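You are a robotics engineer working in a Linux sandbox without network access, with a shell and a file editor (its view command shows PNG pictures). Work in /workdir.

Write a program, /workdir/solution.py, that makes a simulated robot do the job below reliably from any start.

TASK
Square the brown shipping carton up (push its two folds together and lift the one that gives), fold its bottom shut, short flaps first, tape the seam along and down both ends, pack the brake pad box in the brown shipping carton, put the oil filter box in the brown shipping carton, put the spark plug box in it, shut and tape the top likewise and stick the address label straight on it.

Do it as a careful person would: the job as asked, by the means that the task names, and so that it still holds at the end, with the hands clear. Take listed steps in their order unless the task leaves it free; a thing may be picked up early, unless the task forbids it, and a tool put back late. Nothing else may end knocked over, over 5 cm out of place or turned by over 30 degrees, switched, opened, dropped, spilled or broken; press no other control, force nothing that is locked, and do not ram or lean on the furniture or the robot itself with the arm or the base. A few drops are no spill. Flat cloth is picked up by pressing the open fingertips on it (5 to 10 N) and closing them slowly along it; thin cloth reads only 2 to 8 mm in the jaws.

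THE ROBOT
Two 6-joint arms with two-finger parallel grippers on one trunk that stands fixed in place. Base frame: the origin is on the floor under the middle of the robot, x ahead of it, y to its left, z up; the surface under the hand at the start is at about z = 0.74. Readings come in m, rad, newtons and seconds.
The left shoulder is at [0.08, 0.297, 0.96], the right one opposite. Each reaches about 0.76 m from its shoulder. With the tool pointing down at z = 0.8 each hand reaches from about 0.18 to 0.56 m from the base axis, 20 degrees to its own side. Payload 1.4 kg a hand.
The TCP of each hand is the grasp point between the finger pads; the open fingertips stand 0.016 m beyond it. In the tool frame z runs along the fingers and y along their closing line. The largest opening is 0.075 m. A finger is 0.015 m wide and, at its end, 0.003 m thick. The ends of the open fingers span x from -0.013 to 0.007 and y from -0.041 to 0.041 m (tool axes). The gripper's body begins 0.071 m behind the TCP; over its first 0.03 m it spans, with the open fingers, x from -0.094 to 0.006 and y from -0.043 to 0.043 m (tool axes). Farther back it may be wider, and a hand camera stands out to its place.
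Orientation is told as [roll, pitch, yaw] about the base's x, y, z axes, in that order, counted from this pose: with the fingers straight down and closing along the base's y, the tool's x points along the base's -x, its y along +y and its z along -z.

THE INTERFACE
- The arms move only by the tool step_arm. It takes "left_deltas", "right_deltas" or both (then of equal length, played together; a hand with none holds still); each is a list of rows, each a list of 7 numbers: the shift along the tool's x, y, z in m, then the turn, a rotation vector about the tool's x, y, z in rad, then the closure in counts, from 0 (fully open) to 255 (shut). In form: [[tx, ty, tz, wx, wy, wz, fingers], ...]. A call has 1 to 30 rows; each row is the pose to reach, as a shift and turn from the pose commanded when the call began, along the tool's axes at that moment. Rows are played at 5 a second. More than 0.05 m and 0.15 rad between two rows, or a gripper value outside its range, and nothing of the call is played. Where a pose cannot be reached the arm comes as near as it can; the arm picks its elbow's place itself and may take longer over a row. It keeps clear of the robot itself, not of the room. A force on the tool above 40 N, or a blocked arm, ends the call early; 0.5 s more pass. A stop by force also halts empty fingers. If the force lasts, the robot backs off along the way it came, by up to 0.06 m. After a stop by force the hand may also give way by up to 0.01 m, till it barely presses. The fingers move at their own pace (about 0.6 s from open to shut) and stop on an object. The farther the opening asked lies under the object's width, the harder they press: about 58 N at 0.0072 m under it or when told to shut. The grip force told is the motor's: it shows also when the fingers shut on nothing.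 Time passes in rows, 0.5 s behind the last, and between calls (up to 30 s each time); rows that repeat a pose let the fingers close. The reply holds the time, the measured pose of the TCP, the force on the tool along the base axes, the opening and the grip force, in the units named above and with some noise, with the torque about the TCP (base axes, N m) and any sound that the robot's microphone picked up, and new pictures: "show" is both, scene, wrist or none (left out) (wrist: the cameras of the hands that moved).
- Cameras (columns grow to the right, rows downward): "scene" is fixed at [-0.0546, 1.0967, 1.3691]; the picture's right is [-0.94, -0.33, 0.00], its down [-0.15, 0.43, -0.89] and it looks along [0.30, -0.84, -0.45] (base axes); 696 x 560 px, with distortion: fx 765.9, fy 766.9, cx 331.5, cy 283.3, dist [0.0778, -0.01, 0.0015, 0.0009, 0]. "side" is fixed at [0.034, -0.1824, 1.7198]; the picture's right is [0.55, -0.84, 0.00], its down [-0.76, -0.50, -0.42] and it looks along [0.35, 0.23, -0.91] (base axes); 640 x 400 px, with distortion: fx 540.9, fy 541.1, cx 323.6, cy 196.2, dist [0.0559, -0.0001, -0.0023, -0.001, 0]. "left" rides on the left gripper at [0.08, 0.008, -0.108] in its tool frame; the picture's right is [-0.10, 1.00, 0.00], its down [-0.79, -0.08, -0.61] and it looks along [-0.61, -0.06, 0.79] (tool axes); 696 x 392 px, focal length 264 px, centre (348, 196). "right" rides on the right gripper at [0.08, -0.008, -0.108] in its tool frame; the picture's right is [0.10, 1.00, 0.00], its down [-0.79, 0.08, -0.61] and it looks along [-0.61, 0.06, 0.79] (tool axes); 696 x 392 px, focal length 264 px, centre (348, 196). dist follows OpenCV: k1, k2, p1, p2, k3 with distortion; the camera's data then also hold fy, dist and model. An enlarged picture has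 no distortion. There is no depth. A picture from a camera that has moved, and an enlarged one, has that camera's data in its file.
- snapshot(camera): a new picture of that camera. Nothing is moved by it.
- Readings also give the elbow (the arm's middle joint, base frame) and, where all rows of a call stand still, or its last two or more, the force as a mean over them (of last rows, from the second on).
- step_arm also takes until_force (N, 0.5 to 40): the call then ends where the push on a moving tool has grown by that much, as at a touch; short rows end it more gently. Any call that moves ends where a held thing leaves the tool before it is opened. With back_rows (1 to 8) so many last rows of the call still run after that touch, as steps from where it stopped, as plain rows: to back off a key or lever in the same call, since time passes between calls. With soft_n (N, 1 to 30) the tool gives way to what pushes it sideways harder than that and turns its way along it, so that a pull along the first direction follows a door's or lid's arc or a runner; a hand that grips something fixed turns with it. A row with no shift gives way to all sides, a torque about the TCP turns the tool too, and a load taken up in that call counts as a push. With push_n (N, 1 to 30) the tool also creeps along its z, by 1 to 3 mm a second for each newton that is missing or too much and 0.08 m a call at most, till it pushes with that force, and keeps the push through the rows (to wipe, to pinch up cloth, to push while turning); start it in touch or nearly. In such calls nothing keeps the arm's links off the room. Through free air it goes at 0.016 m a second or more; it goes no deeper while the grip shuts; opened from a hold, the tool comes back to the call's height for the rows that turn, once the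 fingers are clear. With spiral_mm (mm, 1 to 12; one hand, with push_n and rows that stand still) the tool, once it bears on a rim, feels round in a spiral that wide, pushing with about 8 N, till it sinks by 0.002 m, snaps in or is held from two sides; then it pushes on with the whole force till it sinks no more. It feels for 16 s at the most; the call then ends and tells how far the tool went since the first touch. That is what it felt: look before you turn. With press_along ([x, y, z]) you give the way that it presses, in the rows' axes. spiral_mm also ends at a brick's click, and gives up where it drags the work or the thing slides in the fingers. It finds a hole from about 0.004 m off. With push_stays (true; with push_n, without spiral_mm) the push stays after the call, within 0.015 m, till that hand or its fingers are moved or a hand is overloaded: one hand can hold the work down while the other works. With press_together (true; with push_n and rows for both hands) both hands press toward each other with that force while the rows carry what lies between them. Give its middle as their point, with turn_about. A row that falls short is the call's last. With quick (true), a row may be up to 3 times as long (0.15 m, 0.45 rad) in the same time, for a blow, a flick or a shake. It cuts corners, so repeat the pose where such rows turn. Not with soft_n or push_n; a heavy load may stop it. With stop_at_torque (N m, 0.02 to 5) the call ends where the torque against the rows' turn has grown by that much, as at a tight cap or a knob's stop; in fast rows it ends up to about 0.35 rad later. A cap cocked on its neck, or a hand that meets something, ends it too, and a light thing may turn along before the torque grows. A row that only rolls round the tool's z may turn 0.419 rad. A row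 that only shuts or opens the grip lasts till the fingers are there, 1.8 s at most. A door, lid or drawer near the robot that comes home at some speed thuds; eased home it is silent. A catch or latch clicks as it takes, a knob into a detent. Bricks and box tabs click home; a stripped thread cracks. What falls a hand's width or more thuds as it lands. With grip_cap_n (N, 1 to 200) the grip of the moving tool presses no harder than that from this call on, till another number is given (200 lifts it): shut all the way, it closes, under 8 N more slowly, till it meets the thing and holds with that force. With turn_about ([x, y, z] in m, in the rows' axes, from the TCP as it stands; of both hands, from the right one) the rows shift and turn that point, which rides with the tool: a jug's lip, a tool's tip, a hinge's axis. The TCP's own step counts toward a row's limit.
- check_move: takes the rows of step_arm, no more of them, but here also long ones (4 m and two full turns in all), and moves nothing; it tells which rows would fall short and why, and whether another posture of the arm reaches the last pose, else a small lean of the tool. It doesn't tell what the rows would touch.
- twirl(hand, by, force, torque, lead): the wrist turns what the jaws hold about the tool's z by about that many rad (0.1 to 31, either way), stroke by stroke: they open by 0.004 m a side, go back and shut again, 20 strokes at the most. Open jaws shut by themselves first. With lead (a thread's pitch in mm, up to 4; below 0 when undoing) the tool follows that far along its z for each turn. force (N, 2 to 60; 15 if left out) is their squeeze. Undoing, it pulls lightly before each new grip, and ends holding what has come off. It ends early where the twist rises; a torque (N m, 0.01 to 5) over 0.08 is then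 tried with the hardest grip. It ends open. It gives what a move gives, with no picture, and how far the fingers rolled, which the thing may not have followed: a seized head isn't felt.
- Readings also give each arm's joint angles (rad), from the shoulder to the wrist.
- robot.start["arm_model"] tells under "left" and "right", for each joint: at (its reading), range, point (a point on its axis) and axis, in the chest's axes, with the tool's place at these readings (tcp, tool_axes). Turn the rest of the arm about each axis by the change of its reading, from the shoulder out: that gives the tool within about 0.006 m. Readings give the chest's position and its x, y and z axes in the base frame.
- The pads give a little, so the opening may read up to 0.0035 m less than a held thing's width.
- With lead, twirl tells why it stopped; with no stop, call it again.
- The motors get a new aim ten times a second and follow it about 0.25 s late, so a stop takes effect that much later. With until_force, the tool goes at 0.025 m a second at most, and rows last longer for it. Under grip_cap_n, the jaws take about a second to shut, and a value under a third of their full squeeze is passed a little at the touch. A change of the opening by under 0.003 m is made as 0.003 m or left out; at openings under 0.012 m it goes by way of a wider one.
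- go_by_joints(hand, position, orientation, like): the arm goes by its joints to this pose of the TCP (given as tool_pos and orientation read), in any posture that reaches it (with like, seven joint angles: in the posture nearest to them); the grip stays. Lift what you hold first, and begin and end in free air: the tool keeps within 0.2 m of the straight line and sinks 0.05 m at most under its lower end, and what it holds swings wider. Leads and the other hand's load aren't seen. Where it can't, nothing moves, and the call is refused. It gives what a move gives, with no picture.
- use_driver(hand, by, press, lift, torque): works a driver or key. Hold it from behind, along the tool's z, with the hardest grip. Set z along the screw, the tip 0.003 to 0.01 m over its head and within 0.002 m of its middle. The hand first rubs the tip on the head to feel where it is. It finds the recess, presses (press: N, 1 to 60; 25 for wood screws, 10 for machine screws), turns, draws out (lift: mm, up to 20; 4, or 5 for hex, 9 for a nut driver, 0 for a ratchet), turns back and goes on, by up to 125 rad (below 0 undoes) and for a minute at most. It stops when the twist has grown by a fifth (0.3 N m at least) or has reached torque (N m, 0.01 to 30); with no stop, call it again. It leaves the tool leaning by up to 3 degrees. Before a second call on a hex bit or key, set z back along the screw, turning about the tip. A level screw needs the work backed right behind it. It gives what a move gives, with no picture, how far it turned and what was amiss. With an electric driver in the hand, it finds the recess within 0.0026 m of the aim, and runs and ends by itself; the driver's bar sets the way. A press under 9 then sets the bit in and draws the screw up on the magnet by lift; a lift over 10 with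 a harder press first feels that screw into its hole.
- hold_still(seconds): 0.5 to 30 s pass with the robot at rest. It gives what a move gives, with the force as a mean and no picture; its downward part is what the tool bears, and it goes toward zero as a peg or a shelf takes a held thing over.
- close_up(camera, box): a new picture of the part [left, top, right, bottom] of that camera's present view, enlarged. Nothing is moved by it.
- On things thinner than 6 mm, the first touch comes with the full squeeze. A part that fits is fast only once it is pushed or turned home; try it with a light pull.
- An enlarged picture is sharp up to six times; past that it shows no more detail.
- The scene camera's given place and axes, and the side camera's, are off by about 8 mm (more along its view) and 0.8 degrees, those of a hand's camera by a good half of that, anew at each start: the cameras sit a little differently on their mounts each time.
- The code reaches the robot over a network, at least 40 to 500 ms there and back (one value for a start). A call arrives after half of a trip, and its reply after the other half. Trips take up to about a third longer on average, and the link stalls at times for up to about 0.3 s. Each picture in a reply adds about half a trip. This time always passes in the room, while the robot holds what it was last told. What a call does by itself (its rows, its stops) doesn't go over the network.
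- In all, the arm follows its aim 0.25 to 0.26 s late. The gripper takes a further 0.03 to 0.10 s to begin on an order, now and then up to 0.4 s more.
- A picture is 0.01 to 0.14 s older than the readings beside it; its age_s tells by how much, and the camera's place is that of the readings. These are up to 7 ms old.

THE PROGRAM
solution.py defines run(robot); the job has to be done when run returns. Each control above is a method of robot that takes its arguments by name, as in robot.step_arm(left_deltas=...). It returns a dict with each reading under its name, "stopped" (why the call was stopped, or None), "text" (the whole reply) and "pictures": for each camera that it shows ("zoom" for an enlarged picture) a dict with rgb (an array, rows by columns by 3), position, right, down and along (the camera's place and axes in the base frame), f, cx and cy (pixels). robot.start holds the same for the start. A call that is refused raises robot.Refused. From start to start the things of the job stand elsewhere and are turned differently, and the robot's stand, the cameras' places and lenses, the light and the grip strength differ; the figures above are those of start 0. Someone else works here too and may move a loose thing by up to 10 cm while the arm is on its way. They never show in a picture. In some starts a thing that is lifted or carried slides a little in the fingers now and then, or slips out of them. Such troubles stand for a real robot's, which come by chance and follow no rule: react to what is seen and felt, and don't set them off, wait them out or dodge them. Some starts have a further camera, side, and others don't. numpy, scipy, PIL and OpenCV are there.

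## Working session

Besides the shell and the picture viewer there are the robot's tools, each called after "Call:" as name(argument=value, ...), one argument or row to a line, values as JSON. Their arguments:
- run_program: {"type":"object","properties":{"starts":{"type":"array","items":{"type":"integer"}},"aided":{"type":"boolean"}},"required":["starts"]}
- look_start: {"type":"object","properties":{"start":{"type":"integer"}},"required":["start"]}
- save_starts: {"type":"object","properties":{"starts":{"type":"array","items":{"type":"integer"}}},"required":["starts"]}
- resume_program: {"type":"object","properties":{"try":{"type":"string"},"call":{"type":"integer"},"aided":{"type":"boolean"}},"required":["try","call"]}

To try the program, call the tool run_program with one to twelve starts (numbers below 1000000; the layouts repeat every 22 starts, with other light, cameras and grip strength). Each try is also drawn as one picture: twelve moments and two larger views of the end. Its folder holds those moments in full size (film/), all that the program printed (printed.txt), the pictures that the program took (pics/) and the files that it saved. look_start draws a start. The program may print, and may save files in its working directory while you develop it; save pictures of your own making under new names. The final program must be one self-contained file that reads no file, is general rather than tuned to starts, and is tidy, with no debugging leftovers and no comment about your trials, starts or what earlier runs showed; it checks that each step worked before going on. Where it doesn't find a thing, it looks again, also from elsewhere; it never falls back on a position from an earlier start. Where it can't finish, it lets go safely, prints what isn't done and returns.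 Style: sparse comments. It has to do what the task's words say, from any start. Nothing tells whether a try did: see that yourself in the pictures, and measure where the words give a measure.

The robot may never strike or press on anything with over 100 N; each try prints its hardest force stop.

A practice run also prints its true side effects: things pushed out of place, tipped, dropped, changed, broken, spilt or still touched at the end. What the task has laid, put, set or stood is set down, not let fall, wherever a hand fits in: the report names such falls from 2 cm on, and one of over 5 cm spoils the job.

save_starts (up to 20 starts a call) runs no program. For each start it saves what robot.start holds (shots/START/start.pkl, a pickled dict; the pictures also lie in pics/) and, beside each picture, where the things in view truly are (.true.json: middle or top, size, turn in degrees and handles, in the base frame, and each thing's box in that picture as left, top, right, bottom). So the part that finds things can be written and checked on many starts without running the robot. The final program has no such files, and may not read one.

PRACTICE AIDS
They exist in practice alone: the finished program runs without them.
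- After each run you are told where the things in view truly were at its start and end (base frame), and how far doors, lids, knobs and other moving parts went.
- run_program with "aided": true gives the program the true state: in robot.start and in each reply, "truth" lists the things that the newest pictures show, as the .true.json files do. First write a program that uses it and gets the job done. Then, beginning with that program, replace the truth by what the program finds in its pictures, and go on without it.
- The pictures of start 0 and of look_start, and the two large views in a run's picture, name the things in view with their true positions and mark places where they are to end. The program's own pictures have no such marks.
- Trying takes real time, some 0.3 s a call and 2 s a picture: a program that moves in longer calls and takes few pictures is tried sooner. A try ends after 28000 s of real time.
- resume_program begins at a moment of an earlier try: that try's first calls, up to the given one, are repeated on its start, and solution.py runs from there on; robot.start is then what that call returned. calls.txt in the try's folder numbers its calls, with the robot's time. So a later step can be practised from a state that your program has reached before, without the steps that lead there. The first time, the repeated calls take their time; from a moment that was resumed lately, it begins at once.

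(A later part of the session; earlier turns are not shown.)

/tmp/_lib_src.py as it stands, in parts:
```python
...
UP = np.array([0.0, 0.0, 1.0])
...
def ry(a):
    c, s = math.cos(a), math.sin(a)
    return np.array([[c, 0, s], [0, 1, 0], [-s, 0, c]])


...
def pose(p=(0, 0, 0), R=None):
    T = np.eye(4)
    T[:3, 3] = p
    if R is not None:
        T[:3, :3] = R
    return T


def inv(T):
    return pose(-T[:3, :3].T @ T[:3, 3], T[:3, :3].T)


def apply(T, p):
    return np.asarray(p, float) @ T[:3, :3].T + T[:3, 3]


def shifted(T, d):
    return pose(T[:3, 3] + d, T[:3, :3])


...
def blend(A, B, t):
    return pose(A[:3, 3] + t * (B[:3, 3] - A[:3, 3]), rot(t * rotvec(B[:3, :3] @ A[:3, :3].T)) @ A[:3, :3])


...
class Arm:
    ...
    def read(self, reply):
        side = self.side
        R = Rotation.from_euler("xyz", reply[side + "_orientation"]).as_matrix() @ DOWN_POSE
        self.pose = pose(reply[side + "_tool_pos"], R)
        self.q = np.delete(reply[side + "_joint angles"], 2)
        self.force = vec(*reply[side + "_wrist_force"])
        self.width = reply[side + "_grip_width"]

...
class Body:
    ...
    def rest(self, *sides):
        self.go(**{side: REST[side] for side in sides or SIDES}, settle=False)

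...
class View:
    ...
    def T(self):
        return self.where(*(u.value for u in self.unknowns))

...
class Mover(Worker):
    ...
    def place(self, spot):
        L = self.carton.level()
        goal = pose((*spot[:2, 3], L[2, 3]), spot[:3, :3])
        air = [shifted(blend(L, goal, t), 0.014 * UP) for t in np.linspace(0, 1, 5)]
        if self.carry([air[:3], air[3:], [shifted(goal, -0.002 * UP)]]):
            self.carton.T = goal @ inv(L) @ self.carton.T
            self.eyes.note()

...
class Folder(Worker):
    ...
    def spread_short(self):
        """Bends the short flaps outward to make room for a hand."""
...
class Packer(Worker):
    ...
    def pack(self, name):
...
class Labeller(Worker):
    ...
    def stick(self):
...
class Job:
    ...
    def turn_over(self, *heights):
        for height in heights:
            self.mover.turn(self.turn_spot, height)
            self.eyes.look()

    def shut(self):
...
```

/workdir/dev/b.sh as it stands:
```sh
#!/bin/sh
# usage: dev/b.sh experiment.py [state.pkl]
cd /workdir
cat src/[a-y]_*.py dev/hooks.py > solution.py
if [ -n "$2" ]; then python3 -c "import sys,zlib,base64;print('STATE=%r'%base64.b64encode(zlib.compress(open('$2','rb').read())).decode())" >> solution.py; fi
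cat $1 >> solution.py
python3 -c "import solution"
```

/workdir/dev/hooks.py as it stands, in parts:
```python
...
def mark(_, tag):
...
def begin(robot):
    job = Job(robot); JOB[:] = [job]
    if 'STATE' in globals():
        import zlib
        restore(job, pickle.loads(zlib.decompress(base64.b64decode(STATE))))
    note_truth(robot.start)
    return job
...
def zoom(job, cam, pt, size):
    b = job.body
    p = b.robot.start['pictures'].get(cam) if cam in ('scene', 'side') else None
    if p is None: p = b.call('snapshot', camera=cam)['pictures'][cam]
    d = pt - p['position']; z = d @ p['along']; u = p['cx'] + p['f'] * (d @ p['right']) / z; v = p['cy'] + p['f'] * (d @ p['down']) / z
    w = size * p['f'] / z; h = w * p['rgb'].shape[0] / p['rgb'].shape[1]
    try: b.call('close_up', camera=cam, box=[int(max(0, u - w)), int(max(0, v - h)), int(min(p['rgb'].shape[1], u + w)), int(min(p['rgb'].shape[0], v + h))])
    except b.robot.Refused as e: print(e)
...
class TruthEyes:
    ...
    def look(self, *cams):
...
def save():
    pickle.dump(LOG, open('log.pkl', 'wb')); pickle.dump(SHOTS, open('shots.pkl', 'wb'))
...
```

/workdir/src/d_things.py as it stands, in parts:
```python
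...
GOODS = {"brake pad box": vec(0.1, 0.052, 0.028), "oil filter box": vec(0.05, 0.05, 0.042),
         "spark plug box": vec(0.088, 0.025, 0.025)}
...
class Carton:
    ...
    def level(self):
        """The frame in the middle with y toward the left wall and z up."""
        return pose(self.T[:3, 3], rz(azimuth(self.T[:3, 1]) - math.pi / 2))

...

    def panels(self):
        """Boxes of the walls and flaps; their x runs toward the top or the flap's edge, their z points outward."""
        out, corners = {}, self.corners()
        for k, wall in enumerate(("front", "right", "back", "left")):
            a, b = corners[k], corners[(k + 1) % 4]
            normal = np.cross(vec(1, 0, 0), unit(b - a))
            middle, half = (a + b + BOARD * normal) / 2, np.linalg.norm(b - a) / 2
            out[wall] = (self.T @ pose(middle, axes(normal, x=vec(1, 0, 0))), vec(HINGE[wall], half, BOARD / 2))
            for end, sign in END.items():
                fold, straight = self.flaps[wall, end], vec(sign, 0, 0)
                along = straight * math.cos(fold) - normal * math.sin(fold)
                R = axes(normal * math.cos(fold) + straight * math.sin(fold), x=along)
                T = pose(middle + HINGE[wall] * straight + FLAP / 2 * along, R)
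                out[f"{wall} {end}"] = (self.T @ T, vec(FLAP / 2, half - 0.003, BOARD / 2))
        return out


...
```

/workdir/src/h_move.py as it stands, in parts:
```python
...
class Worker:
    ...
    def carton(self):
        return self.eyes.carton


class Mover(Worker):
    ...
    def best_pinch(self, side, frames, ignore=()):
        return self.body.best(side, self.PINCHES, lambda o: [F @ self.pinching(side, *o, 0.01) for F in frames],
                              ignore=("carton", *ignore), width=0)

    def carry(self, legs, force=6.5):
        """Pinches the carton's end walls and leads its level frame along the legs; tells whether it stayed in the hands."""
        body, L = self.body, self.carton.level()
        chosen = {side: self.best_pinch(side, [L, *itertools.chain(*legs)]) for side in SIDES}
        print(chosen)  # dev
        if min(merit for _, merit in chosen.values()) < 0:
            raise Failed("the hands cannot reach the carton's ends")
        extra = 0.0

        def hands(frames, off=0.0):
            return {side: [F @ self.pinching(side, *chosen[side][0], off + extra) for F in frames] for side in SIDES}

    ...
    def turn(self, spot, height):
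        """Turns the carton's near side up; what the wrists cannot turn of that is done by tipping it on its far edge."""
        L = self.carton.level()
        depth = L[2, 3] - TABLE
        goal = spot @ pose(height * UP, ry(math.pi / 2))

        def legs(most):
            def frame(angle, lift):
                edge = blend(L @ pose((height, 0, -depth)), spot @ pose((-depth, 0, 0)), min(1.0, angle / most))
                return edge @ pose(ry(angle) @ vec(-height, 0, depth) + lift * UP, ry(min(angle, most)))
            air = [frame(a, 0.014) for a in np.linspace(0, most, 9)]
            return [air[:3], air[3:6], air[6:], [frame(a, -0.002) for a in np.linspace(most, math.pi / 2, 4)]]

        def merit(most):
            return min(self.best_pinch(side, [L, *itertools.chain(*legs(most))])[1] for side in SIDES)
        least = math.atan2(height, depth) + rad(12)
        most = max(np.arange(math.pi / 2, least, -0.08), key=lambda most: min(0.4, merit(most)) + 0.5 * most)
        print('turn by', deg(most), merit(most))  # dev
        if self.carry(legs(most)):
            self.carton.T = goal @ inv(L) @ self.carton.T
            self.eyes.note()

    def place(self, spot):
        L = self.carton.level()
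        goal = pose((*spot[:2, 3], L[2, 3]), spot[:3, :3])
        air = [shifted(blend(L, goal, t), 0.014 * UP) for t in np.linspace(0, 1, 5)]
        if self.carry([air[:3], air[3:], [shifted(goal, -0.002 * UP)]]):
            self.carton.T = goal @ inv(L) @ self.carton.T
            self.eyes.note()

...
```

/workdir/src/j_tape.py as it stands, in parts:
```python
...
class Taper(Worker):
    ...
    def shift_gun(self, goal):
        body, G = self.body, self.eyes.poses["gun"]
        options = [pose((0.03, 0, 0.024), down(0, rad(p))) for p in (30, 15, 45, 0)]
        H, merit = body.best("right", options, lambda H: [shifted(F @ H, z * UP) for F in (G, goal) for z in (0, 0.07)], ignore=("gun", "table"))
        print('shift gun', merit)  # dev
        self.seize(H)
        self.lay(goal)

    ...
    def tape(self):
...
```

```bash
cd /workdir; head -48 runs/048_start13/printed.txt | cut -c1-175; ls runs/048_start13/pics
```

```text
width 0.0217
#196 held le=[-2 -2  7] re=[-2  3 -8]: th=88 ft=-3 fb=90 bt=5 bb=89 lb=90 rb=90 c=[446 -44 866] yaw=56 turn=90 tilt=-0 FL=[-4  2 18] FR=[ 1 -2 -7]
MARK ready 205 t 360.8
#206 -0.119 -0.047 read=[  -4 -116  -54] true=[  -5 -118  -55]: th=88 fb=90 bt=5 bb=89 lb=90 rb=90 c=[446 -44 866] yaw=56 turn=90 tilt=-0 FL=[-4  2 17] FR=[ 8  0 -2]
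#207 -0.119 -0.047 read=[  -3 -111  -54] true=[  -6 -118  -54]: th=88 fb=90 bt=5 bb=89 lb=90 rb=90 c=[446 -44 866] yaw=56 turn=90 tilt=-0 FL=[-6  4 18] FR=[-3 -4 -6]
  msg 208 heard: rip
#208 -0.119 -0.02 read=[   3 -112  -25] true=[   1 -117  -25]: th=88 fb=90 bt=5 bb=89 lb=90 rb=90 c=[446 -44 866] yaw=56 turn=90 tilt=-0 FL=[-6  5 19] FR=[ 2 -2 -8]
#209 -0.119 -0.002 read=[   4 -113   -4] true=[   1 -119   -4]: th=88 fb=90 bt=5 bb=89 lb=90 rb=90 c=[446 -44 866] yaw=56 turn=90 tilt=-0 FL=[-4  2 19] FR=[ 2 -2 -8]
#210 -0.117 0.016 read=[   3 -102   15] true=[   2 -105   15]: th=88 fb=90 bt=5 bb=89 lb=90 rb=90 c=[446 -44 866] yaw=56 turn=90 tilt=-0 FL=[-5  3 18] FR=[ 1  0 -6]
#211 -0.1 0.015 read=[  0 -86  14] true=[ -3 -86  15]: th=88 fb=90 bt=5 bb=89 lb=90 rb=90 c=[446 -44 866] yaw=56 turn=90 tilt=-0 FL=[-5  4 18] FR=[7 1 1]
  msg 212 heard: rip
#212 -0.097 0.012 read=[ -1 -85  11] true=[ -2 -86  14]: th=88 fb=90 bt=5 bb=90 lb=90 rb=90 c=[446 -44 866] yaw=56 turn=90 tilt=-0 FL=[-6  4 18] FR=[5 0 5]
  msg 213 heard: rip
#213 -0.07 0.012 read=[  0 -65  10] true=[  0 -67  13]: th=88 fb=90 bt=5 bb=90 lb=90 rb=90 c=[446 -44 866] yaw=56 turn=90 tilt=-0 FL=[-5  4 18] FR=[4 0 3]
  msg 214 heard: rip
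#214 -0.04 0.012 read=[ -1 -38   9] true=[ -2 -40  13]: th=88 fb=90 bt=5 bb=90 lb=90 rb=90 c=[446 -44 866] yaw=56 turn=90 tilt=-0 FL=[-5  4 18] FR=[4 0 4]
  msg 215 heard: rip
#215 -0.01 0.012 read=[ 0 -8  9] true=[  1 -12  13]: th=88 fb=90 bt=5 bb=90 lb=90 rb=90 c=[446 -44 866] yaw=56 turn=90 tilt=-0 FL=[-6  4 18] FR=[5 1 6]
  msg 220 heard: rip
#220 0.02 0.012 read=[ 3 26  9] true=[ 2 23 12]: th=88 fb=90 bt=3 bb=90 lb=90 rb=90 c=[445 -46 866] yaw=56 turn=90 tilt=0 FL=[ 0  0 -4] FR=[4 2 5]
  msg 221 heard: rip
#221 0.05 0.012 read=[ 4 57  8] true=[ 4 53 12]: th=88 fb=90 bt=3 bb=90 lb=90 rb=90 c=[444 -47 866] yaw=56 turn=90 tilt=-0 FL=[-1  1 -3] FR=[3 2 5]
  msg 222 heard: rip, rip
#222 0.08 0.012 read=[ 5 82  7] true=[ 4 79 11]: th=88 fb=90 bt=2 bb=90 lb=90 rb=90 c=[444 -47 866] yaw=56 turn=90 tilt=0 FL=[ 0  1 -4] FR=[1 0 6]
  msg 223 heard: rip
#223 0.096 0.012 read=[  5 100   7] true=[ 5 99 11]: th=88 fb=90 bt=2 bb=90 lb=90 rb=90 c=[444 -47 866] yaw=56 turn=90 tilt=0 FL=[-1  1 -3] FR=[ 2 -1  3]
anchor 0.986 [-0.7647 -0.4415 -0.4695]
MARK anchored 227 t 401.5
#228 0.105 0.012 read=[  7 111   8] true=[  7 110  11]: th=88 fb=90 bb=90 lb=90 rb=90 c=[443 -48 866] yaw=56 turn=90 tilt=0 FL=[-2  0 16] FR=[ 0 -3 -2]
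#229 0.124 0.008 read=[  2 129   3] true=[  1 128   5]: th=88 fb=90 bb=90 lb=90 rb=90 c=[443 -48 866] yaw=56 turn=90 tilt=0 FL=[-2  1 15] FR=[ 0 -2 -3]
#230 0.121 -0.008 read=[  0 122 -15] true=[  0 125 -13]: th=88 fb=90 bb=90 lb=90 rb=90 c=[443 -49 866] yaw=56 turn=90 tilt=0 FL=[ 4  0 17] FR=[-4  2  0]
  msg 231 heard: rip, snap
#231 0.121 -0.028 read=[  5 120 -33] true=[  7 126 -32]: th=88 fb=90 bb=90 lb=90 rb=90 c=[443 -49 866] yaw=56 turn=90 tilt=0 FL=[-2 -1 14] FR=[-5  2  0]
#232 0.121 -0.047 read=[ 17 119 -33] true=[ 16 126 -32]: th=88 fb=90 bb=90 lb=90 rb=90 c=[443 -49 866] yaw=56 turn=90 tilt=0 FL=[-1 -1 15] FR=[-6  2  4]
#233 0.135 -0.047 read=[  2 135 -47] true=[  1 137 -47]: th=88 fb=90 bb=90 lb=90 rb=90 c=[443 -49 866] yaw=56 turn=90 tilt=0 FL=[-2  1 15] FR=[ 2  5 -5]
#234 0.16 -0.02 read=[  6 166 -22] true=[  3 168 -23]: th=88 fb=90 bb=90 lb=90 rb=90 c=[443 -49 866] yaw=56 turn=90 tilt=0 FL=[ 0  1 15] FR=[ 0  0 -9]
#235 0.19 0.02 read=[  7 204  18] true=[  5 208  16]: th=88 fb=90 bb=90 lb=90 rb=90 c=[443 -49 866] yaw=56 turn=90 tilt=0 FL=[-3  0 14] FR=[-2  0 -8]
#236 0.21 0.04 read=[  5 225  38] true=[  2 229  37]: th=88 fb=90 bb=90 lb=90 rb=90 c=[443 -49 866] yaw=56 turn=90 tilt=0 FL=[-3  1 14] FR=[-2 -1 -9]
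MARK taped 246 t 439.6
{'left': ((34, 25), 0.992), 'right': ((34, 62), np.float64(0.6887322346648553))}
#255 pinched le=[ 2 -6  2] re=[-5  3  0]: th=88 fb=90 bt=5 bb=90 lb=90 rb=90 c=[441 -52 869] yaw=56 turn=90 tilt=-1 FL=[-2 -3  0] FR=[-1 -1  0]
#257 carried -0.002 le=[-1  2 -2] re=[-8  3 -2]: th=88 fb=90 bt=5 bb=90 lb=90 rb=90 c=[406 -10 880] yaw=27 turn=92 tilt=-3 FL=[ 1  2 -1] FR=[ 7 -6 -2]
#258 carried -0.001 le=[ 3  0 -3] re=[-5  3  0]: th=88 fb=90 bt=5 bb=90 lb=90 rb=90 c=[379  24 881] yaw=-0 turn=93 tilt=-2 FL=[-4  5 -2] FR=[ 3 -5 -2]
#259 carried -0.001 le=[ 1 -2  1] re=[-4  0 -6]: th=88 fb=90 bt=5 bb=90 lb=90 rb=90 c=[378  21 866] yaw=1 turn=90 tilt=0 FL=[-1  5  5] FR=[ 1 -7  4]
#261 released le=[ 0 -1 -1] re=[0 0 1]: th=88 fb=90 bt=5 bb=90 lb=90 rb=90 c=[379  20 866] yaw=1 turn=90 tilt=-0 FL=[ 4 -1 -1] FR=[ 4  3 -2]
turn by 90.0 0.5551107306746598
{'left': ((40, 62), np.float64(0.5551107306746598)), 'right': ((40, 62), np.float64(0.7040832613013115))}
#266 pinched le=[-1 -6  1] re=[-2  5 -2]: th=88 fb=90 bt=5 bb=90 lb=90 rb=90 c=[378  21 867] yaw=0 turn=90 tilt=-0 FL=[-2  4 -1] FR=[-1 -4  0]
223_scene.json
223_scene.png
224_scene.json
224_scene.png
247_scene.json
247_scene.png
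248_right.json
248_right.png
296_scene.json
296_scene.png
297_zoom.json
297_zoom.png
313_scene.json
313_scene.png
325_scene.json
325_scene.png
326_zoom.json
326_zoom.png
338_scene.json
338_scene.png
```

View /workdir/runs/048_start13/pics/297_zoom.png

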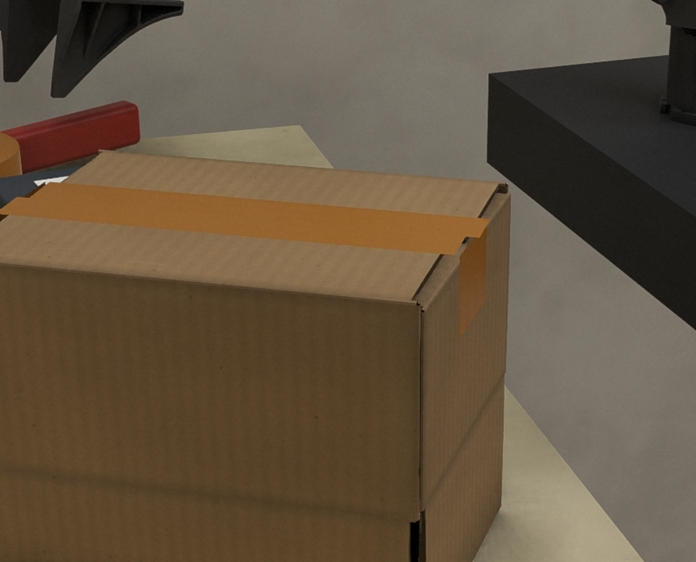

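View /workdir/runs/048_start13/film.png

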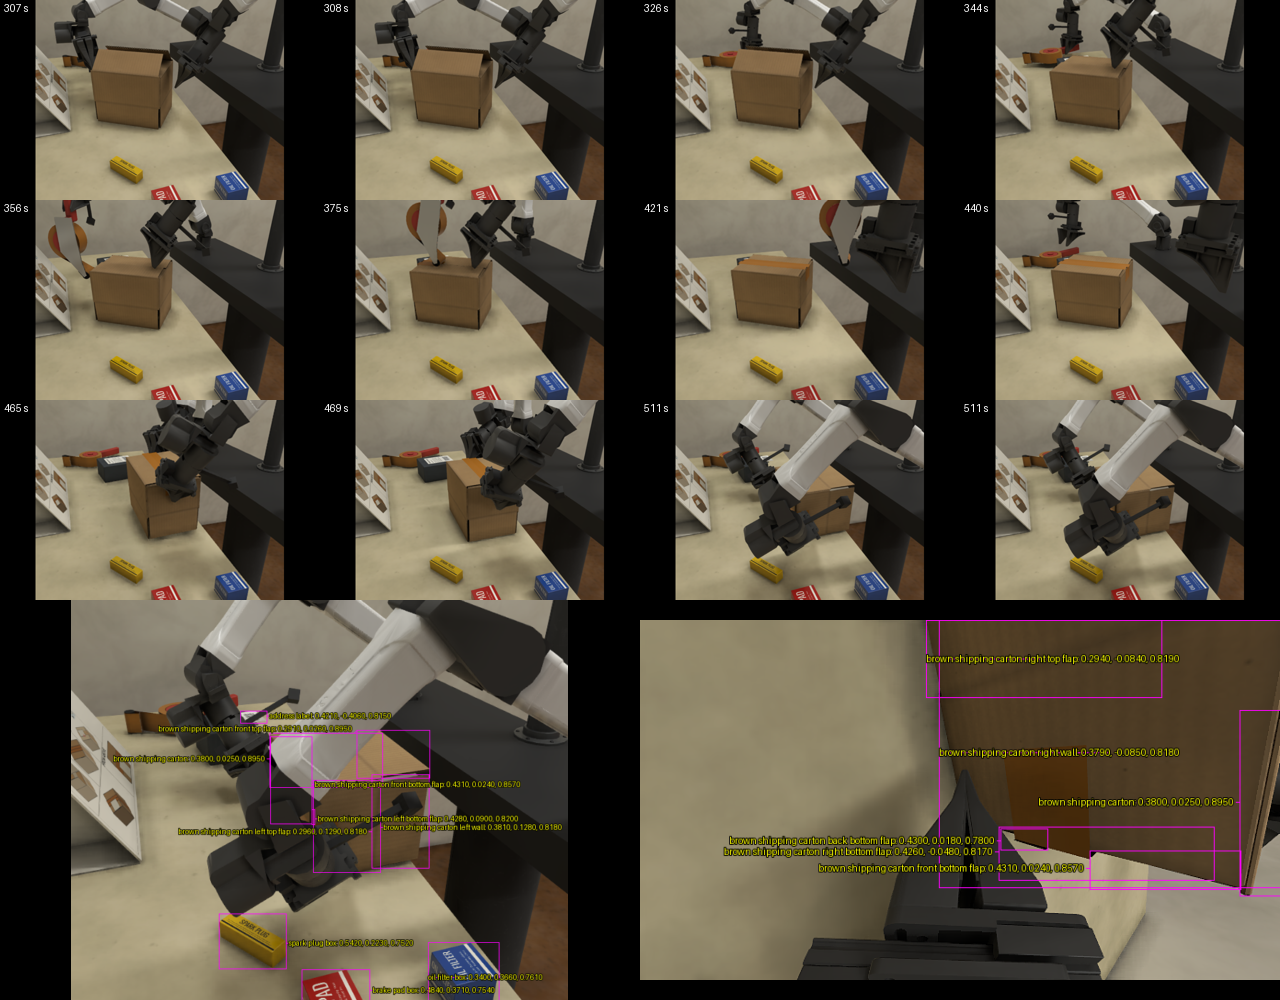

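```bash
cd /workdir; python3 - <<'E'
p='src/d_things.py'; s=open(p).read()
s=s.replace('''    def panels(self):''','''    def balance(self):
        """The centre of mass in the level frame."""
        centres, areas = zip(*((T[:3, 3], half[0] * half[1]) for T, half in self.panels().values()))
        return apply(inv(self.level()), np.average(centres, 0, areas)) * (1, 0, 1)

    def panels(self):''')
open(p,'w').write(s)
p='src/h_move.py'; s=open(p).read()
s=s.replace('''    def carry(self, legs, force=6.5):
        """Pinches the carton's end walls and leads its level frame along the legs; tells whether it stayed in the hands."""
        body, L = self.body, self.carton.level()
''','''    def carry(self, L, legs, force=6.5):
        """Pinches the carton's end walls along the y of a frame and leads that along the legs; tells whether it held."""
        body = self.body
''')
s=s.replace('''        goal = spot @ pose(height * UP, ry(math.pi / 2))

        def legs(most):''','''        goal = spot @ pose(height * UP, ry(math.pi / 2))
        pinch = pose(self.carton.balance() - (0.015, 0, 0))

        def legs(most):''')
s=s.replace("ry(min(angle, most)))\n","ry(min(angle, most))) @ pose(ry(max(0, angle - most)) @ pinch[:3, 3])\n")
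s=s.replace("self.best_pinch(side, [L, *itertools.chain(*legs(most))])[1]","self.best_pinch(side, [L @ pinch, *itertools.chain(*legs(most))])[1]")
s=s.replace("if self.carry(legs(most)):","if self.carry(L @ pinch, legs(most)):")
s=s.replace('''        air = [shifted(blend(L, goal, t), 0.014 * UP) for t in np.linspace(0, 1, 5)]
        if self.carry([air[:3], air[3:], [shifted(goal, -0.002 * UP)]]):''','''        pinch = pose(self.carton.balance() + 0.012 * UP)
        air = [shifted(blend(L, goal, t) @ pinch, 0.014 * UP) for t in np.linspace(0, 1, 5)]
        if self.carry(L @ pinch, [air[:3], air[3:], [shifted(goal @ pinch, -0.002 * UP)]]):''')
open(p,'w').write(s)
E
cat > dev/y5.py <<'E'
def run(robot):
    job = begin(robot); body = job.body
    try:
        job.eyes.look()
        job.turn_over(0.054); job.mark('upright')
        if job.eyes.carton.T[2, 0] < 0.9: return
        job.folder.spread_short(); job.body.rest(); job.eyes.look(); job.mark('spread')
        for n in GOODS: job.packer.pack(n); job.eyes.look('left')
        job.mark('packed')
        job.body.rest(); job.eyes.look()
        job.shut(); job.mark('shut')
    finally: save()
E
sh dev/b.sh dev/y5.py runs/048_start13/state_lying.pkl
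```

```text
(no output)
```

Call:
resume_program(
  try="runs/048_start13",
  call=274,
  aided=true,
)

```text
start 13: the program ran to its end; ended at 766 s after 161 calls; force stops 0; side effects: none; picture: runs/049_start13/film.png
truly, at the start (base frame, m): brown shipping carton middle [0.36, -0.004, 0.742], turned -79.0 degrees; brake pad box middle [0.609, 0.14, 0.754], turned 154.0 degrees; brown shipping carton inside top [0.316, -0.013, 0.818], turned -79.0 degrees; oil filter box middle [0.461, 0.182, 0.761], turned 164.0 degrees; spark plug box middle [0.383, 0.281, 0.752], turned 52.0 degrees; address label middle [0.421, -0.406, 0.815], turned -84.0 degrees; brown shipping carton back bottom flap middle [0.3, -0.168, 0.751], turned to 0.0 degrees (shut 90.0, open 0.0); brown shipping carton back wall middle [0.387, -0.152, 0.751], turned to 178.0 degrees (shut 90.0, open 0.0); brown shipping carton right bottom flap middle [0.31, -0.197, 0.744], turned to -0.0 degrees (shut 90.0, open 0.0); brown shipping carton right wall middle [0.393, -0.181, 0.744], turned to 2.0 degrees (shut 90.0, open 0.0); brown shipping carton front bottom flap middle [0.272, -0.021, 0.742], turned to 0.0 degrees (shut 90.0, open 0.0); brown shipping carton left bottom flap middle [0.271, 0.009, 0.748], turned to 0.0 degrees (shut 90.0, open 0.0); brown shipping carton left wall middle [0.354, 0.025, 0.748], turned to 2.0 degrees (shut 90.0, open 0.0); brown shipping carton back top flap middle [0.475, -0.135, 0.751], turned to 0.0 degrees (shut 90.0, open 0.0); brown shipping carton left top flap middle [0.437, 0.041, 0.748], turned to 0.0 degrees (shut 90.0, open 0.0); brown shipping carton right top flap middle [0.477, -0.165, 0.744], turned to -0.0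 degrees (shut 90.0, open 0.0)
truly, at the end (base frame, m): brown shipping carton middle [0.492, 0.013, 0.792], turned -39.0 degrees; brake pad box middle [0.39, -0.039, 0.761], turned -36.0 degrees; brown shipping carton inside top [0.443, -0.047, 0.748], turned -39.0 degrees; oil filter box middle [0.465, -0.015, 0.766], turned -37.0 degrees; spark plug box middle [0.471, -0.098, 0.76], turned -38.0 degrees; address label middle [0.421, -0.406, 0.815], turned -84.0 degrees; brown shipping carton front top flap middle [0.473, -0.011, 0.867], turned to 51.6 degrees (shut 90.0, open 0.0); brown shipping carton back top flap middle [0.419, -0.088, 0.867], turned to 51.1 degrees (shut 90.0, open 0.0); brown shipping carton left top flap middle [0.393, -0.005, 0.84], turned to 88.8 degrees (shut 90.0, open 0.0); brown shipping carton back wall middle [0.4, -0.111, 0.792], turned to 92.5 degrees (shut 90.0, open 0.0); brown shipping carton right top flap middle [0.499, -0.093, 0.838], turned to 91.2 degrees (shut 90.0, open 0.0); brown shipping carton front bottom flap middle [0.468, -0.017, 0.742], turned to 90.0 degrees (shut 90.0, open 0.0); brown shipping carton left wall middle [0.362, 0.017, 0.792], turned to 87.5 degrees (shut 90.0, open 0.0); brown shipping carton right wall middle [0.529, -0.116, 0.792], turned to 87.5 degrees (shut 90.0, open 0.0); brown shipping carton back bottom flap middle [0.424, -0.081, 0.742], turned to 90.0 degrees (shut 90.0, open 0.0); brown shipping carton left bottom flap middle [0.393, -0.005, 0.745], turned to 89.7 degrees (shut 90.0, open 0.0)
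truly, parts that move: brown shipping carton back bottom flap turns from 90 (shut) to 0 (open) degrees: 0 at the start, 0 to 90.3 on the way, 90 at the end; brown shipping carton back wall turns from 90 (shut) to 0 (open) degrees: 178 at the start, 92.5 to 178 on the way, 92.5 at the end; brown shipping carton right bottom flap turns from 90 (shut) to 0 (open) degrees: -0 at the start, -0 to 90.4 on the way, 89.7 at the end; brown shipping carton right wall turns from 90 (shut) to 0 (open) degrees: 2 at the start, 2 to 87.5 on the way, 87.5 at the end; brown shipping carton front bottom flap turns from 90 (shut) to 0 (open) degrees: 0 at the start, 0 to 90.4 on the way, 90 at the end; brown shipping carton left bottom flap turns from 90 (shut) to 0 (open) degrees: 0 at the start, 0 to 90.1 on the way, 89.7 at the end; brown shipping carton left wall turns from 90 (shut) to 0 (open) degrees: 2 at the start, 2 to 87.5 on the way, 87.5 at the end; brown shipping carton back top flap turns from 90 (shut) to 0 (open) degrees: 0 at the start, 0 to 90.4 on the way, 51.1 at the end
ilt=-0 FL=[ 4 -2 -2] FR=[-8  2  1]
#405 fold 15 f=6.2 r=0.064 give=-0.001 le=[0 2 2] re=[ 2  0 -2]: th=88 ft=11 bt=8 lt=89 rt=91 c=[442 -50 792] yaw=53 turn=-90 tilt=0 FL=[10  4  2] FR=[-8 -6  1]
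#406 fold 18 f=7.6 r=0.063 give=-0.001 le=[3 6 6] re=[ 2  0 -2]: th=88 ft=14 bt=9 lt=89 rt=91 c=[442 -50 792] yaw=52 turn=-90 tilt=0 FL=[9 6 3] FR=[-7 -7 -1]
#407 fold 23 f=8.6 r=0.063 give=-0.000 le=[2 5 6] re=[ 2  1 -1]: th=88 ft=20 bt=10 lt=89 rt=91 c=[441 -51 792] yaw=52 turn=-90 tilt=0 FL=[9 6 4] FR=[-6 -8  1]
#408 fold 31 f=9.2 r=0.063 give=0.001 le=[0 3 5] re=[ 3  1 -1]: th=88 ft=30 bt=11 lt=89 rt=91 c=[441 -50 792] yaw=52 turn=-90 tilt=0 FL=[6 5 4] FR=[-8 -7  0]
#409 fold 42 f=9.3 r=0.063 give=0.001 le=[-2  1  4] re=[ 3  1 -1]: th=88 ft=44 bt=11 lt=89 rt=91 c=[441 -50 792] yaw=52 turn=-90 tilt=-0 FL=[4 6 6] FR=[-8 -7  1]
#410 fold 58 f=8.3 r=0.060 give=0.001 le=[-4 -1 -3] re=[ 3  1 -1]: th=88 ft=66 bt=11 lt=89 rt=91 c=[441 -51 792] yaw=52 turn=-90 tilt=0 FL=[3 4 6] FR=[-9 -7  1]
#411 fold 76 f=7.1 r=0.058 give=-0.000 le=[-5  1 -5] re=[ 2  1 -2]: th=88 ft=90 bt=6 lt=90 rt=91 c=[444 -47 792] yaw=52 turn=-90 tilt=0 FL=[2 2 8] FR=[-5 -4 -1]
#413 flat le=[ 0 -6  9] re=[2 1 2]: th=88 ft=90 lt=90 rt=91 c=[444 -47 792] yaw=52 turn=-90 tilt=-0 FL=[ 0 -1 11] FR=[3 2 0]
#415 back le=[7 0 5] re=[3 1 2]: th=88 ft=52 lt=89 rt=91 c=[444 -47 792] yaw=52 turn=-90 tilt=-0 FL=[ 1 -2 -2] FR=[ 3  2 -1]
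#426 fold 17 f=6.3 r=0.060 give=0.006 le=[2 4 0] re=[ 3 -2 -1]: th=88 ft=66 bt=21 lt=89 rt=91 c=[446 -49 792] yaw=51 turn=-90 tilt=-0 FL=[ 4  7 12] FR=[-7 -8  1]
#427 fold 28 f=6.2 r=0.062 give=0.006 le=[1 4 0] re=[ 6 -1  1]: th=88 ft=66 bt=34 lt=89 rt=91 c=[446 -49 792] yaw=51 turn=-90 tilt=0 FL=[ 3  8 12] FR=[-8 -7  0]
#428 fold 39 f=6.2 r=0.058 give=0.007 le=[2 4 0] re=[ 5 -2 -1]: th=88 ft=66 bt=45 lt=89 rt=91 c=[446 -49 792] yaw=51 turn=-90 tilt=0 FL=[ 1  8 11] FR=[-6 -6  3]
#429 fold 51 f=6.2 r=0.054 give=0.007 le=[2 5 1] re=[ 4 -4 -2]: th=88 ft=66 bt=58 lt=89 rt=91 c=[446 -49 792] yaw=51 turn=-90 tilt=0 FL=[ 2  7 10] FR=[-6 -6  5]
#430 fold 63 f=5.9 r=0.050 give=0.008 le=[2 5 1] re=[ 3 -5 -4]: th=88 ft=66 bt=70 lt=89 rt=91 c=[446 -49 792] yaw=51 turn=-90 tilt=0 FL=[ 1  6 10] FR=[-6 -5  5]
#432 flat le=[ 1 -3  2] re=[ 2 -7  0]: th=88 ft=52 bt=90 lt=90 rt=91 c=[446 -49 792] yaw=51 turn=-90 tilt=0 FL=[ 0 -1 -1] FR=[-3 -4 16]
#434 back le=[ 2 -1 -4] re=[8 1 7]: th=88 ft=52 bt=51 lt=89 rt=91 c=[446 -49 792] yaw=51 turn=-90 tilt=0 FL=[ 0 -1 -3] FR=[3 3 0]
MARK shut2 435 t 765.2
```

```bash
cd /workdir; head -60 runs/049_start13/printed.txt | cut -c1-150 | sed 's/FL=.*//'
```

```text
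turn by 90.0 0.3723608224838431
{'left': ((40, 62), np.float64(0.3723608224838431)), 'right': ((40, 55), np.float64(0.47452284234137465))}
#279 pinched le=[ 2 -5  2] re=[1 6 1]: th=88 bt=5 c=[385  23 818] yaw=-2 turn=-180 tilt=-0 
#281 carried -0.001 le=[6 0 2] re=[-1  2 -4]: th=88 bt=5 c=[386  22 845] yaw=-3 turn=-156 tilt=2 
#282 carried -0.000 le=[ 4  1 -5] re=[ 0  1 -5]: th=88 bt=5 c=[391  22 839] yaw=-4 turn=-122 tilt=2 
#283 carried 0.000 le=[ 3  1 -8] re=[-2  1 -6]: th=88 bt=5 c=[385  22 802] yaw=-5 turn=-89 tilt=2 
#284 carried 0.000 le=[-1  3 -7] re=[-3  3  2]: th=88 bt=5 c=[383  24 792] yaw=-4 turn=-90 tilt=-0 
#286 released le=[ 4 -2 -4] re=[ 0  3 -2]: th=88 bt=5 c=[383  23 792] yaw=-4 turn=-90 tilt=0 
MARK upright 287 t 511.1
#292 spread le=[  1 -17   9] re=[ 7 21 13]: th=88 lt=-60 rt=-47 c=[382  28 792] yaw=-5 turn=-90 tilt=-0 
#294 back le=[ 6 -3  4] re=[4 3 4]: th=88 lt=-31 rt=-24 c=[382  28 792] yaw=-5 turn=-90 tilt=0 
MARK spread 296 t 532.4
brake pad box 1.0
width 0.0524
#307 inside le=[ 0 -1 -2] re=[-2  0  0]: th=88 lt=-31 rt=-24 c=[382  28 792] yaw=-5 turn=-90 tilt=0 
set down [ 0.0026 -0.0044  0.0016]
#312 packed le=[ 0  2 -2] re=[-2  0  0]: th=88 lt=-31 rt=-24 c=[385  18 792] yaw=-0 turn=-90 tilt=0 
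oil filter box 1.0
width 0.0498
#326 inside le=[-5  2 -2] re=[-2  0  0]: th=88 lt=-31 rt=-24 c=[385  18 792] yaw=-0 turn=-90 tilt=-0 
set down [-0.0007 -0.0031  0.0101]
#331 packed le=[ 2  0 -4] re=[-2  0  0]: th=88 lt=-31 rt=-24 c=[387  18 792] yaw=-0 turn=-90 tilt=0 
spark plug box 1.0
width 0.0243
#347 inside le=[ 0  1 -4] re=[-2  0  0]: th=88 lt=-31 rt=-24 c=[387  18 792] yaw=-0 turn=-90 tilt=-0 
set down [ 0.0039 -0.0088  0.0002]
#352 packed le=[ 8 -4  2] re=[-2  0  0]: th=88 lt=-31 rt=-24 c=[394  10 792] yaw=0 turn=-90 tilt=-0 
MARK packed 353 t 635.9
#363 folded 0.0061 4.0 le=[ 2 -6  2] re=[6 4 3]: th=88 lt=146 rt=140 c=[394  10 792] yaw=0 turn=-90 tilt=-0 
#364 folded 0.0026 4.7 le=[ 2 -6  2] re=[ 6 -1 -1]: th=88 lt=146 rt=147 c=[394  11 792] yaw=0 turn=-90 tilt=-0 
#365 folded 0.0006 4.8 le=[ 2 -6  2] re=[ 6 -4 -2]: th=88 lt=146 rt=150 c=[394  11 792] yaw=0 turn=-90 tilt=-0 
#366 folded 0.0004 4.9 le=[ 2 -6  2] re=[ 6 -5 -2]: th=88 lt=146 rt=151 c=[394  11 792] yaw=0 turn=-90 tilt=-0 
#368 back le=[-2 -5 -1] re=[3 4 4]: th=88 lt=88 rt=88 c=[393  11 792] yaw=1 turn=-90 tilt=-0 
#376 folded 0.0056 3.9 le=[ 5 -9  5] re=[ 2  3 -5]: th=88 lt=146 rt=148 c=[393  11 792] yaw=1 turn=-90 tilt=-0 
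#377 folded 0.0037 4.8 le=[ 5 -8  5] re=[ 2  0 -5]: th=88 lt=146 rt=151 c=[393  11 792] yaw=1 turn=-90 tilt=-0 
#378 folded 0.0033 5.7 le=[ 5 -8  4] re=[ 2 -1 -5]: th=88 lt=146 rt=151 c=[393  11 792] yaw=1 turn=-90 tilt=-0 
#379 folded 0.0030 6.4 le=[ 5 -8  4] re=[ 2 -1 -6]: th=88 lt=146 rt=151 c=[393  11 792] yaw=1 turn=-90 tilt=-0 
#381 back le=[ 3 -2  3] re=[ 1  1 -6]: th=88 lt=89 rt=91 c=[392  11 792] yaw=0 turn=-90 tilt=0 
MARK short2 382 t 685.0
{'left': ((34, 15), 0.988), 'right': ((34, 62), np.float64(0.6764740417159888))}
#388 pinched le=[ 2 -6  1] re=[3 5 3]: th=88 lt=89 rt=91 c=[391  12 792] yaw=0 turn=-90 tilt=0 
#390 carried -0.001 le=[-3 -1 -4] re=[-2  2 -6]: th=88 lt=89 rt=91 c=[411 -17 796] yaw=27 turn=-93 tilt=-0 
#391 carried 0.000 le=[ 0 -2 -2] re=[ 2  0 -4]: th=88 lt=89 rt=91 c=[442 -50 793] yaw=53 turn=-90 tilt=-1 
#392 carried 0.000 le=[ 1 -1  4] re=[3 1 5]: th=88 lt=89 rt=91 c=[442 -50 792] yaw=53 turn=-90 tilt=-0 
#394 released le=[-4  3 -5] re=[11  3  7]: th=88 lt=89 rt=91 c=[442 -50 792] yaw=53 turn=-90 tilt=-0 
#405 fold 15 f=6.2 r=0.064 give=-0.001 le=[0 2 2] re=[ 2  0 -2]: th=88 ft=11 bt=8 lt=89 rt=91 c=[442 -50 792] yaw=53 turn=-90 tilt=0 
#406 fold 18 f=7.6 r=0.063 give=-0.001 le=[3 6 6] re=[ 2  0 -2]: th=88 ft=14 bt=9 lt=89 rt=91 c=[442 -50 792] yaw=52 turn=-90 tilt=0 
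#407 fold 23 f=8.6 r=0.063 give=-0.000 le=[2 5 6] re=[ 2  1 -1]: th=88 ft=20 bt=10 lt=89 rt=91 c=[441 -51 792] yaw=52 turn=-90 tilt=0 
#408 fold 31 f=9.2 r=0.063 give=0.001 le=[0 3 5] re=[ 3  1 -1]: th=88 ft=30 bt=11 lt=89 rt=91 c=[441 -50 792] yaw=52 turn=-90 tilt=0 
#409 fold 42 f=9.3 r=0.063 give=0.001 le=[-2  1  4] re=[ 3  1 -1]: th=88 ft=44 bt=11 lt=89 rt=91 c=[441 -50 792] yaw=52 turn=-90 tilt=-0 
#410 fold 58 f=8.3 r=0.060 give=0.001 le=[-4 -1 -3] re=[ 3  1 -1]: th=88 ft=66 bt=11 lt=89 rt=91 c=[441 -51 792] yaw=52 turn=-90 tilt=0 
#411 fold 76 f=7.1 r=0.058 give=-0.000 le=[-5  1 -5] re=[ 2  1 -2]: th=88 ft=90 bt=6 lt=90 rt=91 c=[444 -47 792] yaw=52 turn=-90 tilt=0 
#413 flat le=[ 0 -6  9] re=[2 1 2]: th=88 ft=90 lt=90 rt=91 c=[444 -47 792] yaw=52 turn=-90 tilt=-0 
#415 back le=[7 0 5] re=[3 1 2]: th=88 ft=52 lt=89 rt=91 c=[444 -47 792] yaw=52 turn=-90 tilt=-0 
#426 fold 17 f=6.3 r=0.060 give=0.006 le=[2 4 0] re=[ 3 -2 -1]: th=88 ft=66 bt=21 lt=89 rt=91 c=[446 -49 792] yaw=51 turn=-90 tilt=-0 
#427 fold 28 f=6.2 r=0.062 give=0.006 le=[1 4 0] re=[ 6 -1  1]: th=88 ft=66 bt=34 lt=89 rt=91 c=[446 -49 792] yaw=51 turn=-90 tilt=0 
#428 fold 39 f=6.2 r=0.058 give=0.007 le=[2 4 0] re=[ 5 -2 -1]: th=88 ft=66 bt=45 lt=89 rt=91 c=[446 -49 792] yaw=51 turn=-90 tilt=0 
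#429 fold 51 f=6.2 r=0.054 give=0.007 le=[2 5 1] re=[ 4 -4 -2]: th=88 ft=66 bt=58 lt=89 rt=91 c=[446 -49 792] yaw=51 turn=-90 tilt=0 
#430 fold 63 f=5.9 r=0.050 give=0.008 le=[2 5 1] re=[ 3 -5 -4]: th=88 ft=66 bt=70 lt=89 rt=91 c=[446 -49 792] yaw=51 turn=-90 tilt=0 
#432 flat le=[ 1 -3  2] re=[ 2 -7  0]: th=88 ft=52 bt=90 lt=90 rt=91 c=[446 -49 792] yaw=51 turn=-90 tilt=0 
```

View /workdir/runs/049_start13/film.png

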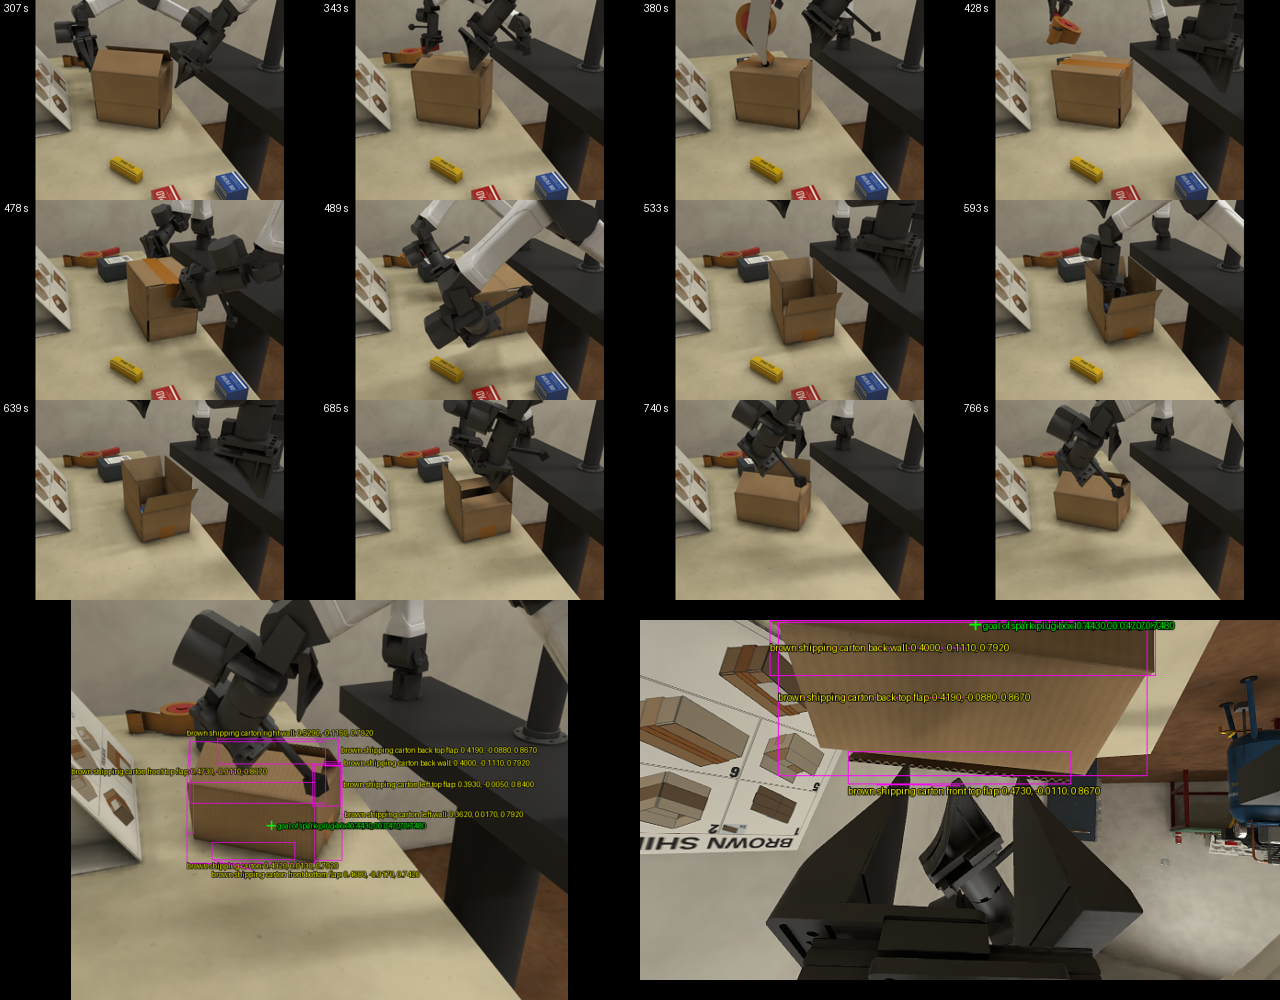

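```bash
cd /workdir; cat > dev/y6.py <<'E'
def run(robot):
    job = begin(robot); body = job.body
    try:
        job.eyes.look()
        job.tape(); job.mark('taped')
        L = job.eyes.carton.level()
        zoom(job, 'scene', apply(L, (0, 0.05, 0.03)), 0.16)
        job.taper.shift_gun(job.gun_home)
        job.mover.place(job.turn_spot); job.eyes.look(); job.mark('forlabel')
        job.labeller.stick()
        body.rest(); job.eyes.look()
        zoom(job, 'scene', job.eyes.carton.T[:3, 3], 0.18)
    finally: save()
E
sh dev/b.sh dev/y6.py runs/049_start13/state_shut2.pkl
```

```text
(no output)
```

Call:
resume_program(
  try="runs/049_start13",
  call=435,
  aided=true,
)

```text
start 13: the program crashed; ended at 804 s after 22 calls; force stops 1, the hardest at 62 N; side effects: order left top is still touched; picture: runs/050_start13/film.png
truly, at the start (base frame, m): brown shipping carton middle [0.36, -0.004, 0.742], turned -79.0 degrees; brake pad box middle [0.609, 0.14, 0.754], turned 154.0 degrees; brown shipping carton inside top [0.316, -0.013, 0.818], turned -79.0 degrees; oil filter box middle [0.461, 0.182, 0.761], turned 164.0 degrees; spark plug box middle [0.383, 0.281, 0.752], turned 52.0 degrees; address label middle [0.421, -0.406, 0.815], turned -84.0 degrees; brown shipping carton back bottom flap middle [0.3, -0.168, 0.751], turned to 0.0 degrees (shut 90.0, open 0.0); brown shipping carton back wall middle [0.387, -0.152, 0.751], turned to 178.0 degrees (shut 90.0, open 0.0); brown shipping carton right bottom flap middle [0.31, -0.197, 0.744], turned to -0.0 degrees (shut 90.0, open 0.0); brown shipping carton right wall middle [0.393, -0.181, 0.744], turned to 2.0 degrees (shut 90.0, open 0.0); brown shipping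 carton front bottom flap middle [0.272, -0.021, 0.742], turned to 0.0 degrees (shut 90.0, open 0.0); brown shipping carton left bottom flap middle [0.271, 0.009, 0.748], turned to 0.0 degrees (shut 90.0, open 0.0); brown shipping carton left wall middle [0.354, 0.025, 0.748], turned to 2.0 degrees (shut 90.0, open 0.0); brown shipping carton back top flap middle [0.475, -0.135, 0.751], turned to 0.0 degrees (shut 90.0, open 0.0); brown shipping carton left top flap middle [0.437, 0.041, 0.748], turned to 0.0 degrees (shut 90.0, open 0.0); brown shipping carton right top flap middle [0.477, -0.165, 0.744], turned to -0.0 degrees (shut 90.0, open 0.0)
truly, at the end (base frame, m): brown shipping carton middle [0.52, 0.046, 0.792], turned -40.0 degrees; brake pad box middle [0.418, -0.003, 0.761], turned -38.0 degrees; oil filter box middle [0.492, 0.017, 0.766], turned -41.0 degrees; address label middle [0.421, -0.406, 0.815], turned -84.0 degrees; brown shipping carton left top flap middle [0.421, 0.031, 0.835], turned to 96.4 degrees (shut 90.0, open 0.0); brown shipping carton left wall middle [0.392, 0.054, 0.792], turned to 87.6 degrees (shut 90.0, open 0.0); brown shipping carton left bottom flap middle [0.422, 0.031, 0.745], turned to 89.7 degrees (shut 90.0, open 0.0); brown shipping carton back top flap middle [0.426, -0.075, 0.881], turned to 1.4 degrees (shut 90.0, open 0.0); brown shipping carton front top flap middle [0.52, 0.045, 0.881], turned to 0.6 degrees (shut 90.0, open 0.0); brown shipping carton back wall middle [0.425, -0.075, 0.792], turned to 92.4 degrees (shut 90.0, open 0.0); red tape gun middle [0.554, -0.624, 0.769], turned 54.0 degrees; brown shipping carton front bottom flap middle [0.496, 0.017, 0.742], turned to 90.0 degrees (shut 90.0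, open 0.0); brown shipping carton right top flap middle [0.524, -0.06, 0.838], turned to 91.3 degrees (shut 90.0, open 0.0); brown shipping carton right wall middle [0.554, -0.084, 0.792], turned to 87.6 degrees (shut 90.0, open 0.0); label feeder middle [0.446, -0.403, 0.777], turned -84.0 degrees; leaflet middle [0.752, -0.221, 0.873], turned -91.0 degrees
truly, parts that move: brown shipping carton back bottom flap turns from 90 (shut) to 0 (open) degrees: 0 at the start, 0 to 0 on the way, 0 at the end; brown shipping carton back wall turns from 90 (shut) to 0 (open) degrees: 178 at the start, 92.4 to 178 on the way, 92.4 at the end; brown shipping carton right bottom flap turns from 90 (shut) to 0 (open) degrees: -0 at the start, -0 to 89.9 on the way, 89.7 at the end; brown shipping carton right wall turns from 90 (shut) to 0 (open) degrees: 2 at the start, 2 to 87.6 on the way, 87.6 at the end; brown shipping carton front bottom flap turns from 90 (shut) to 0 (open) degrees: 0 at the start, 0 to 90.2 on the way, 90 at the end; brown shipping carton left bottom flap turns from 90 (shut) to 0 (open) degrees: 0 at the start, 0 to 89.9 on the way, 89.7 at the end; brown shipping carton left wall turns from 90 (shut) to 0 (open) degrees: 2 at the start, 2 to 87.6 on the way, 87.6 at the end; brown shipping carton back top flap turns from 90 (shut) to 0 (open) degrees: 0 at the start, 0 to 10.1 on the way, 1.4 at the end
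width 0.0217
#456 held le=[-14   7   3] re=[-1  7 -8]: th=88 lt=101 rt=91 c=[473 -15 792] yaw=50 turn=-90 tilt=0 FL=[ 0  1 13] FR=[ 0 -1 -8]
  STOP 457 stopped in row 12 (right hand): the held thing left the tool; the commanded pose is now th
Traceback (most recent call last):
  File "solution.py", line 1762, in run
    job.tape(); job.mark('taped')
    ~~~~~~~~^^
  File "solution.py", line 1603, in tape
    self.taper.tape()
    ~~~~~~~~~~~~~~~^^
  File "solution.py", line 1339, in tape
    body.go(right=self.gun_at(self.carton.level(), -0.16, -0.04, 0) @ self.H)
    ~~~~~~~^^^^^^^^^^^^^^^^^^^^^^^^^^^^^^^^^^^^^^^^^^^^^^^^^^^^^^^^^^^^^^^^^^
  File "solution.py", line 536, in go
    self.follow(part, ignore)
    ~~~~~~~~~~~^^^^^^^^^^^^^^
  File "solution.py", line 588, in follow
    return self.play({side: list(links(side, self.sample(path, at))[-1]) for side, path in paths.items()},
           ~~~~~~~~~^^^^^^^^^^^^^^^^^^^^^^^^^^^^^^^^^^^^^^^^^^^^^^^^^^^^^^^^^^^^^^^^^^^^^^^^^^^^^^^^^^^^^^
  File "solution.py", line 489, in play
    raise Failed(why)
<run_path>.Failed: stopped in row 12 (right hand): the held thing left the tool; the commanded pose is now the measured one
```

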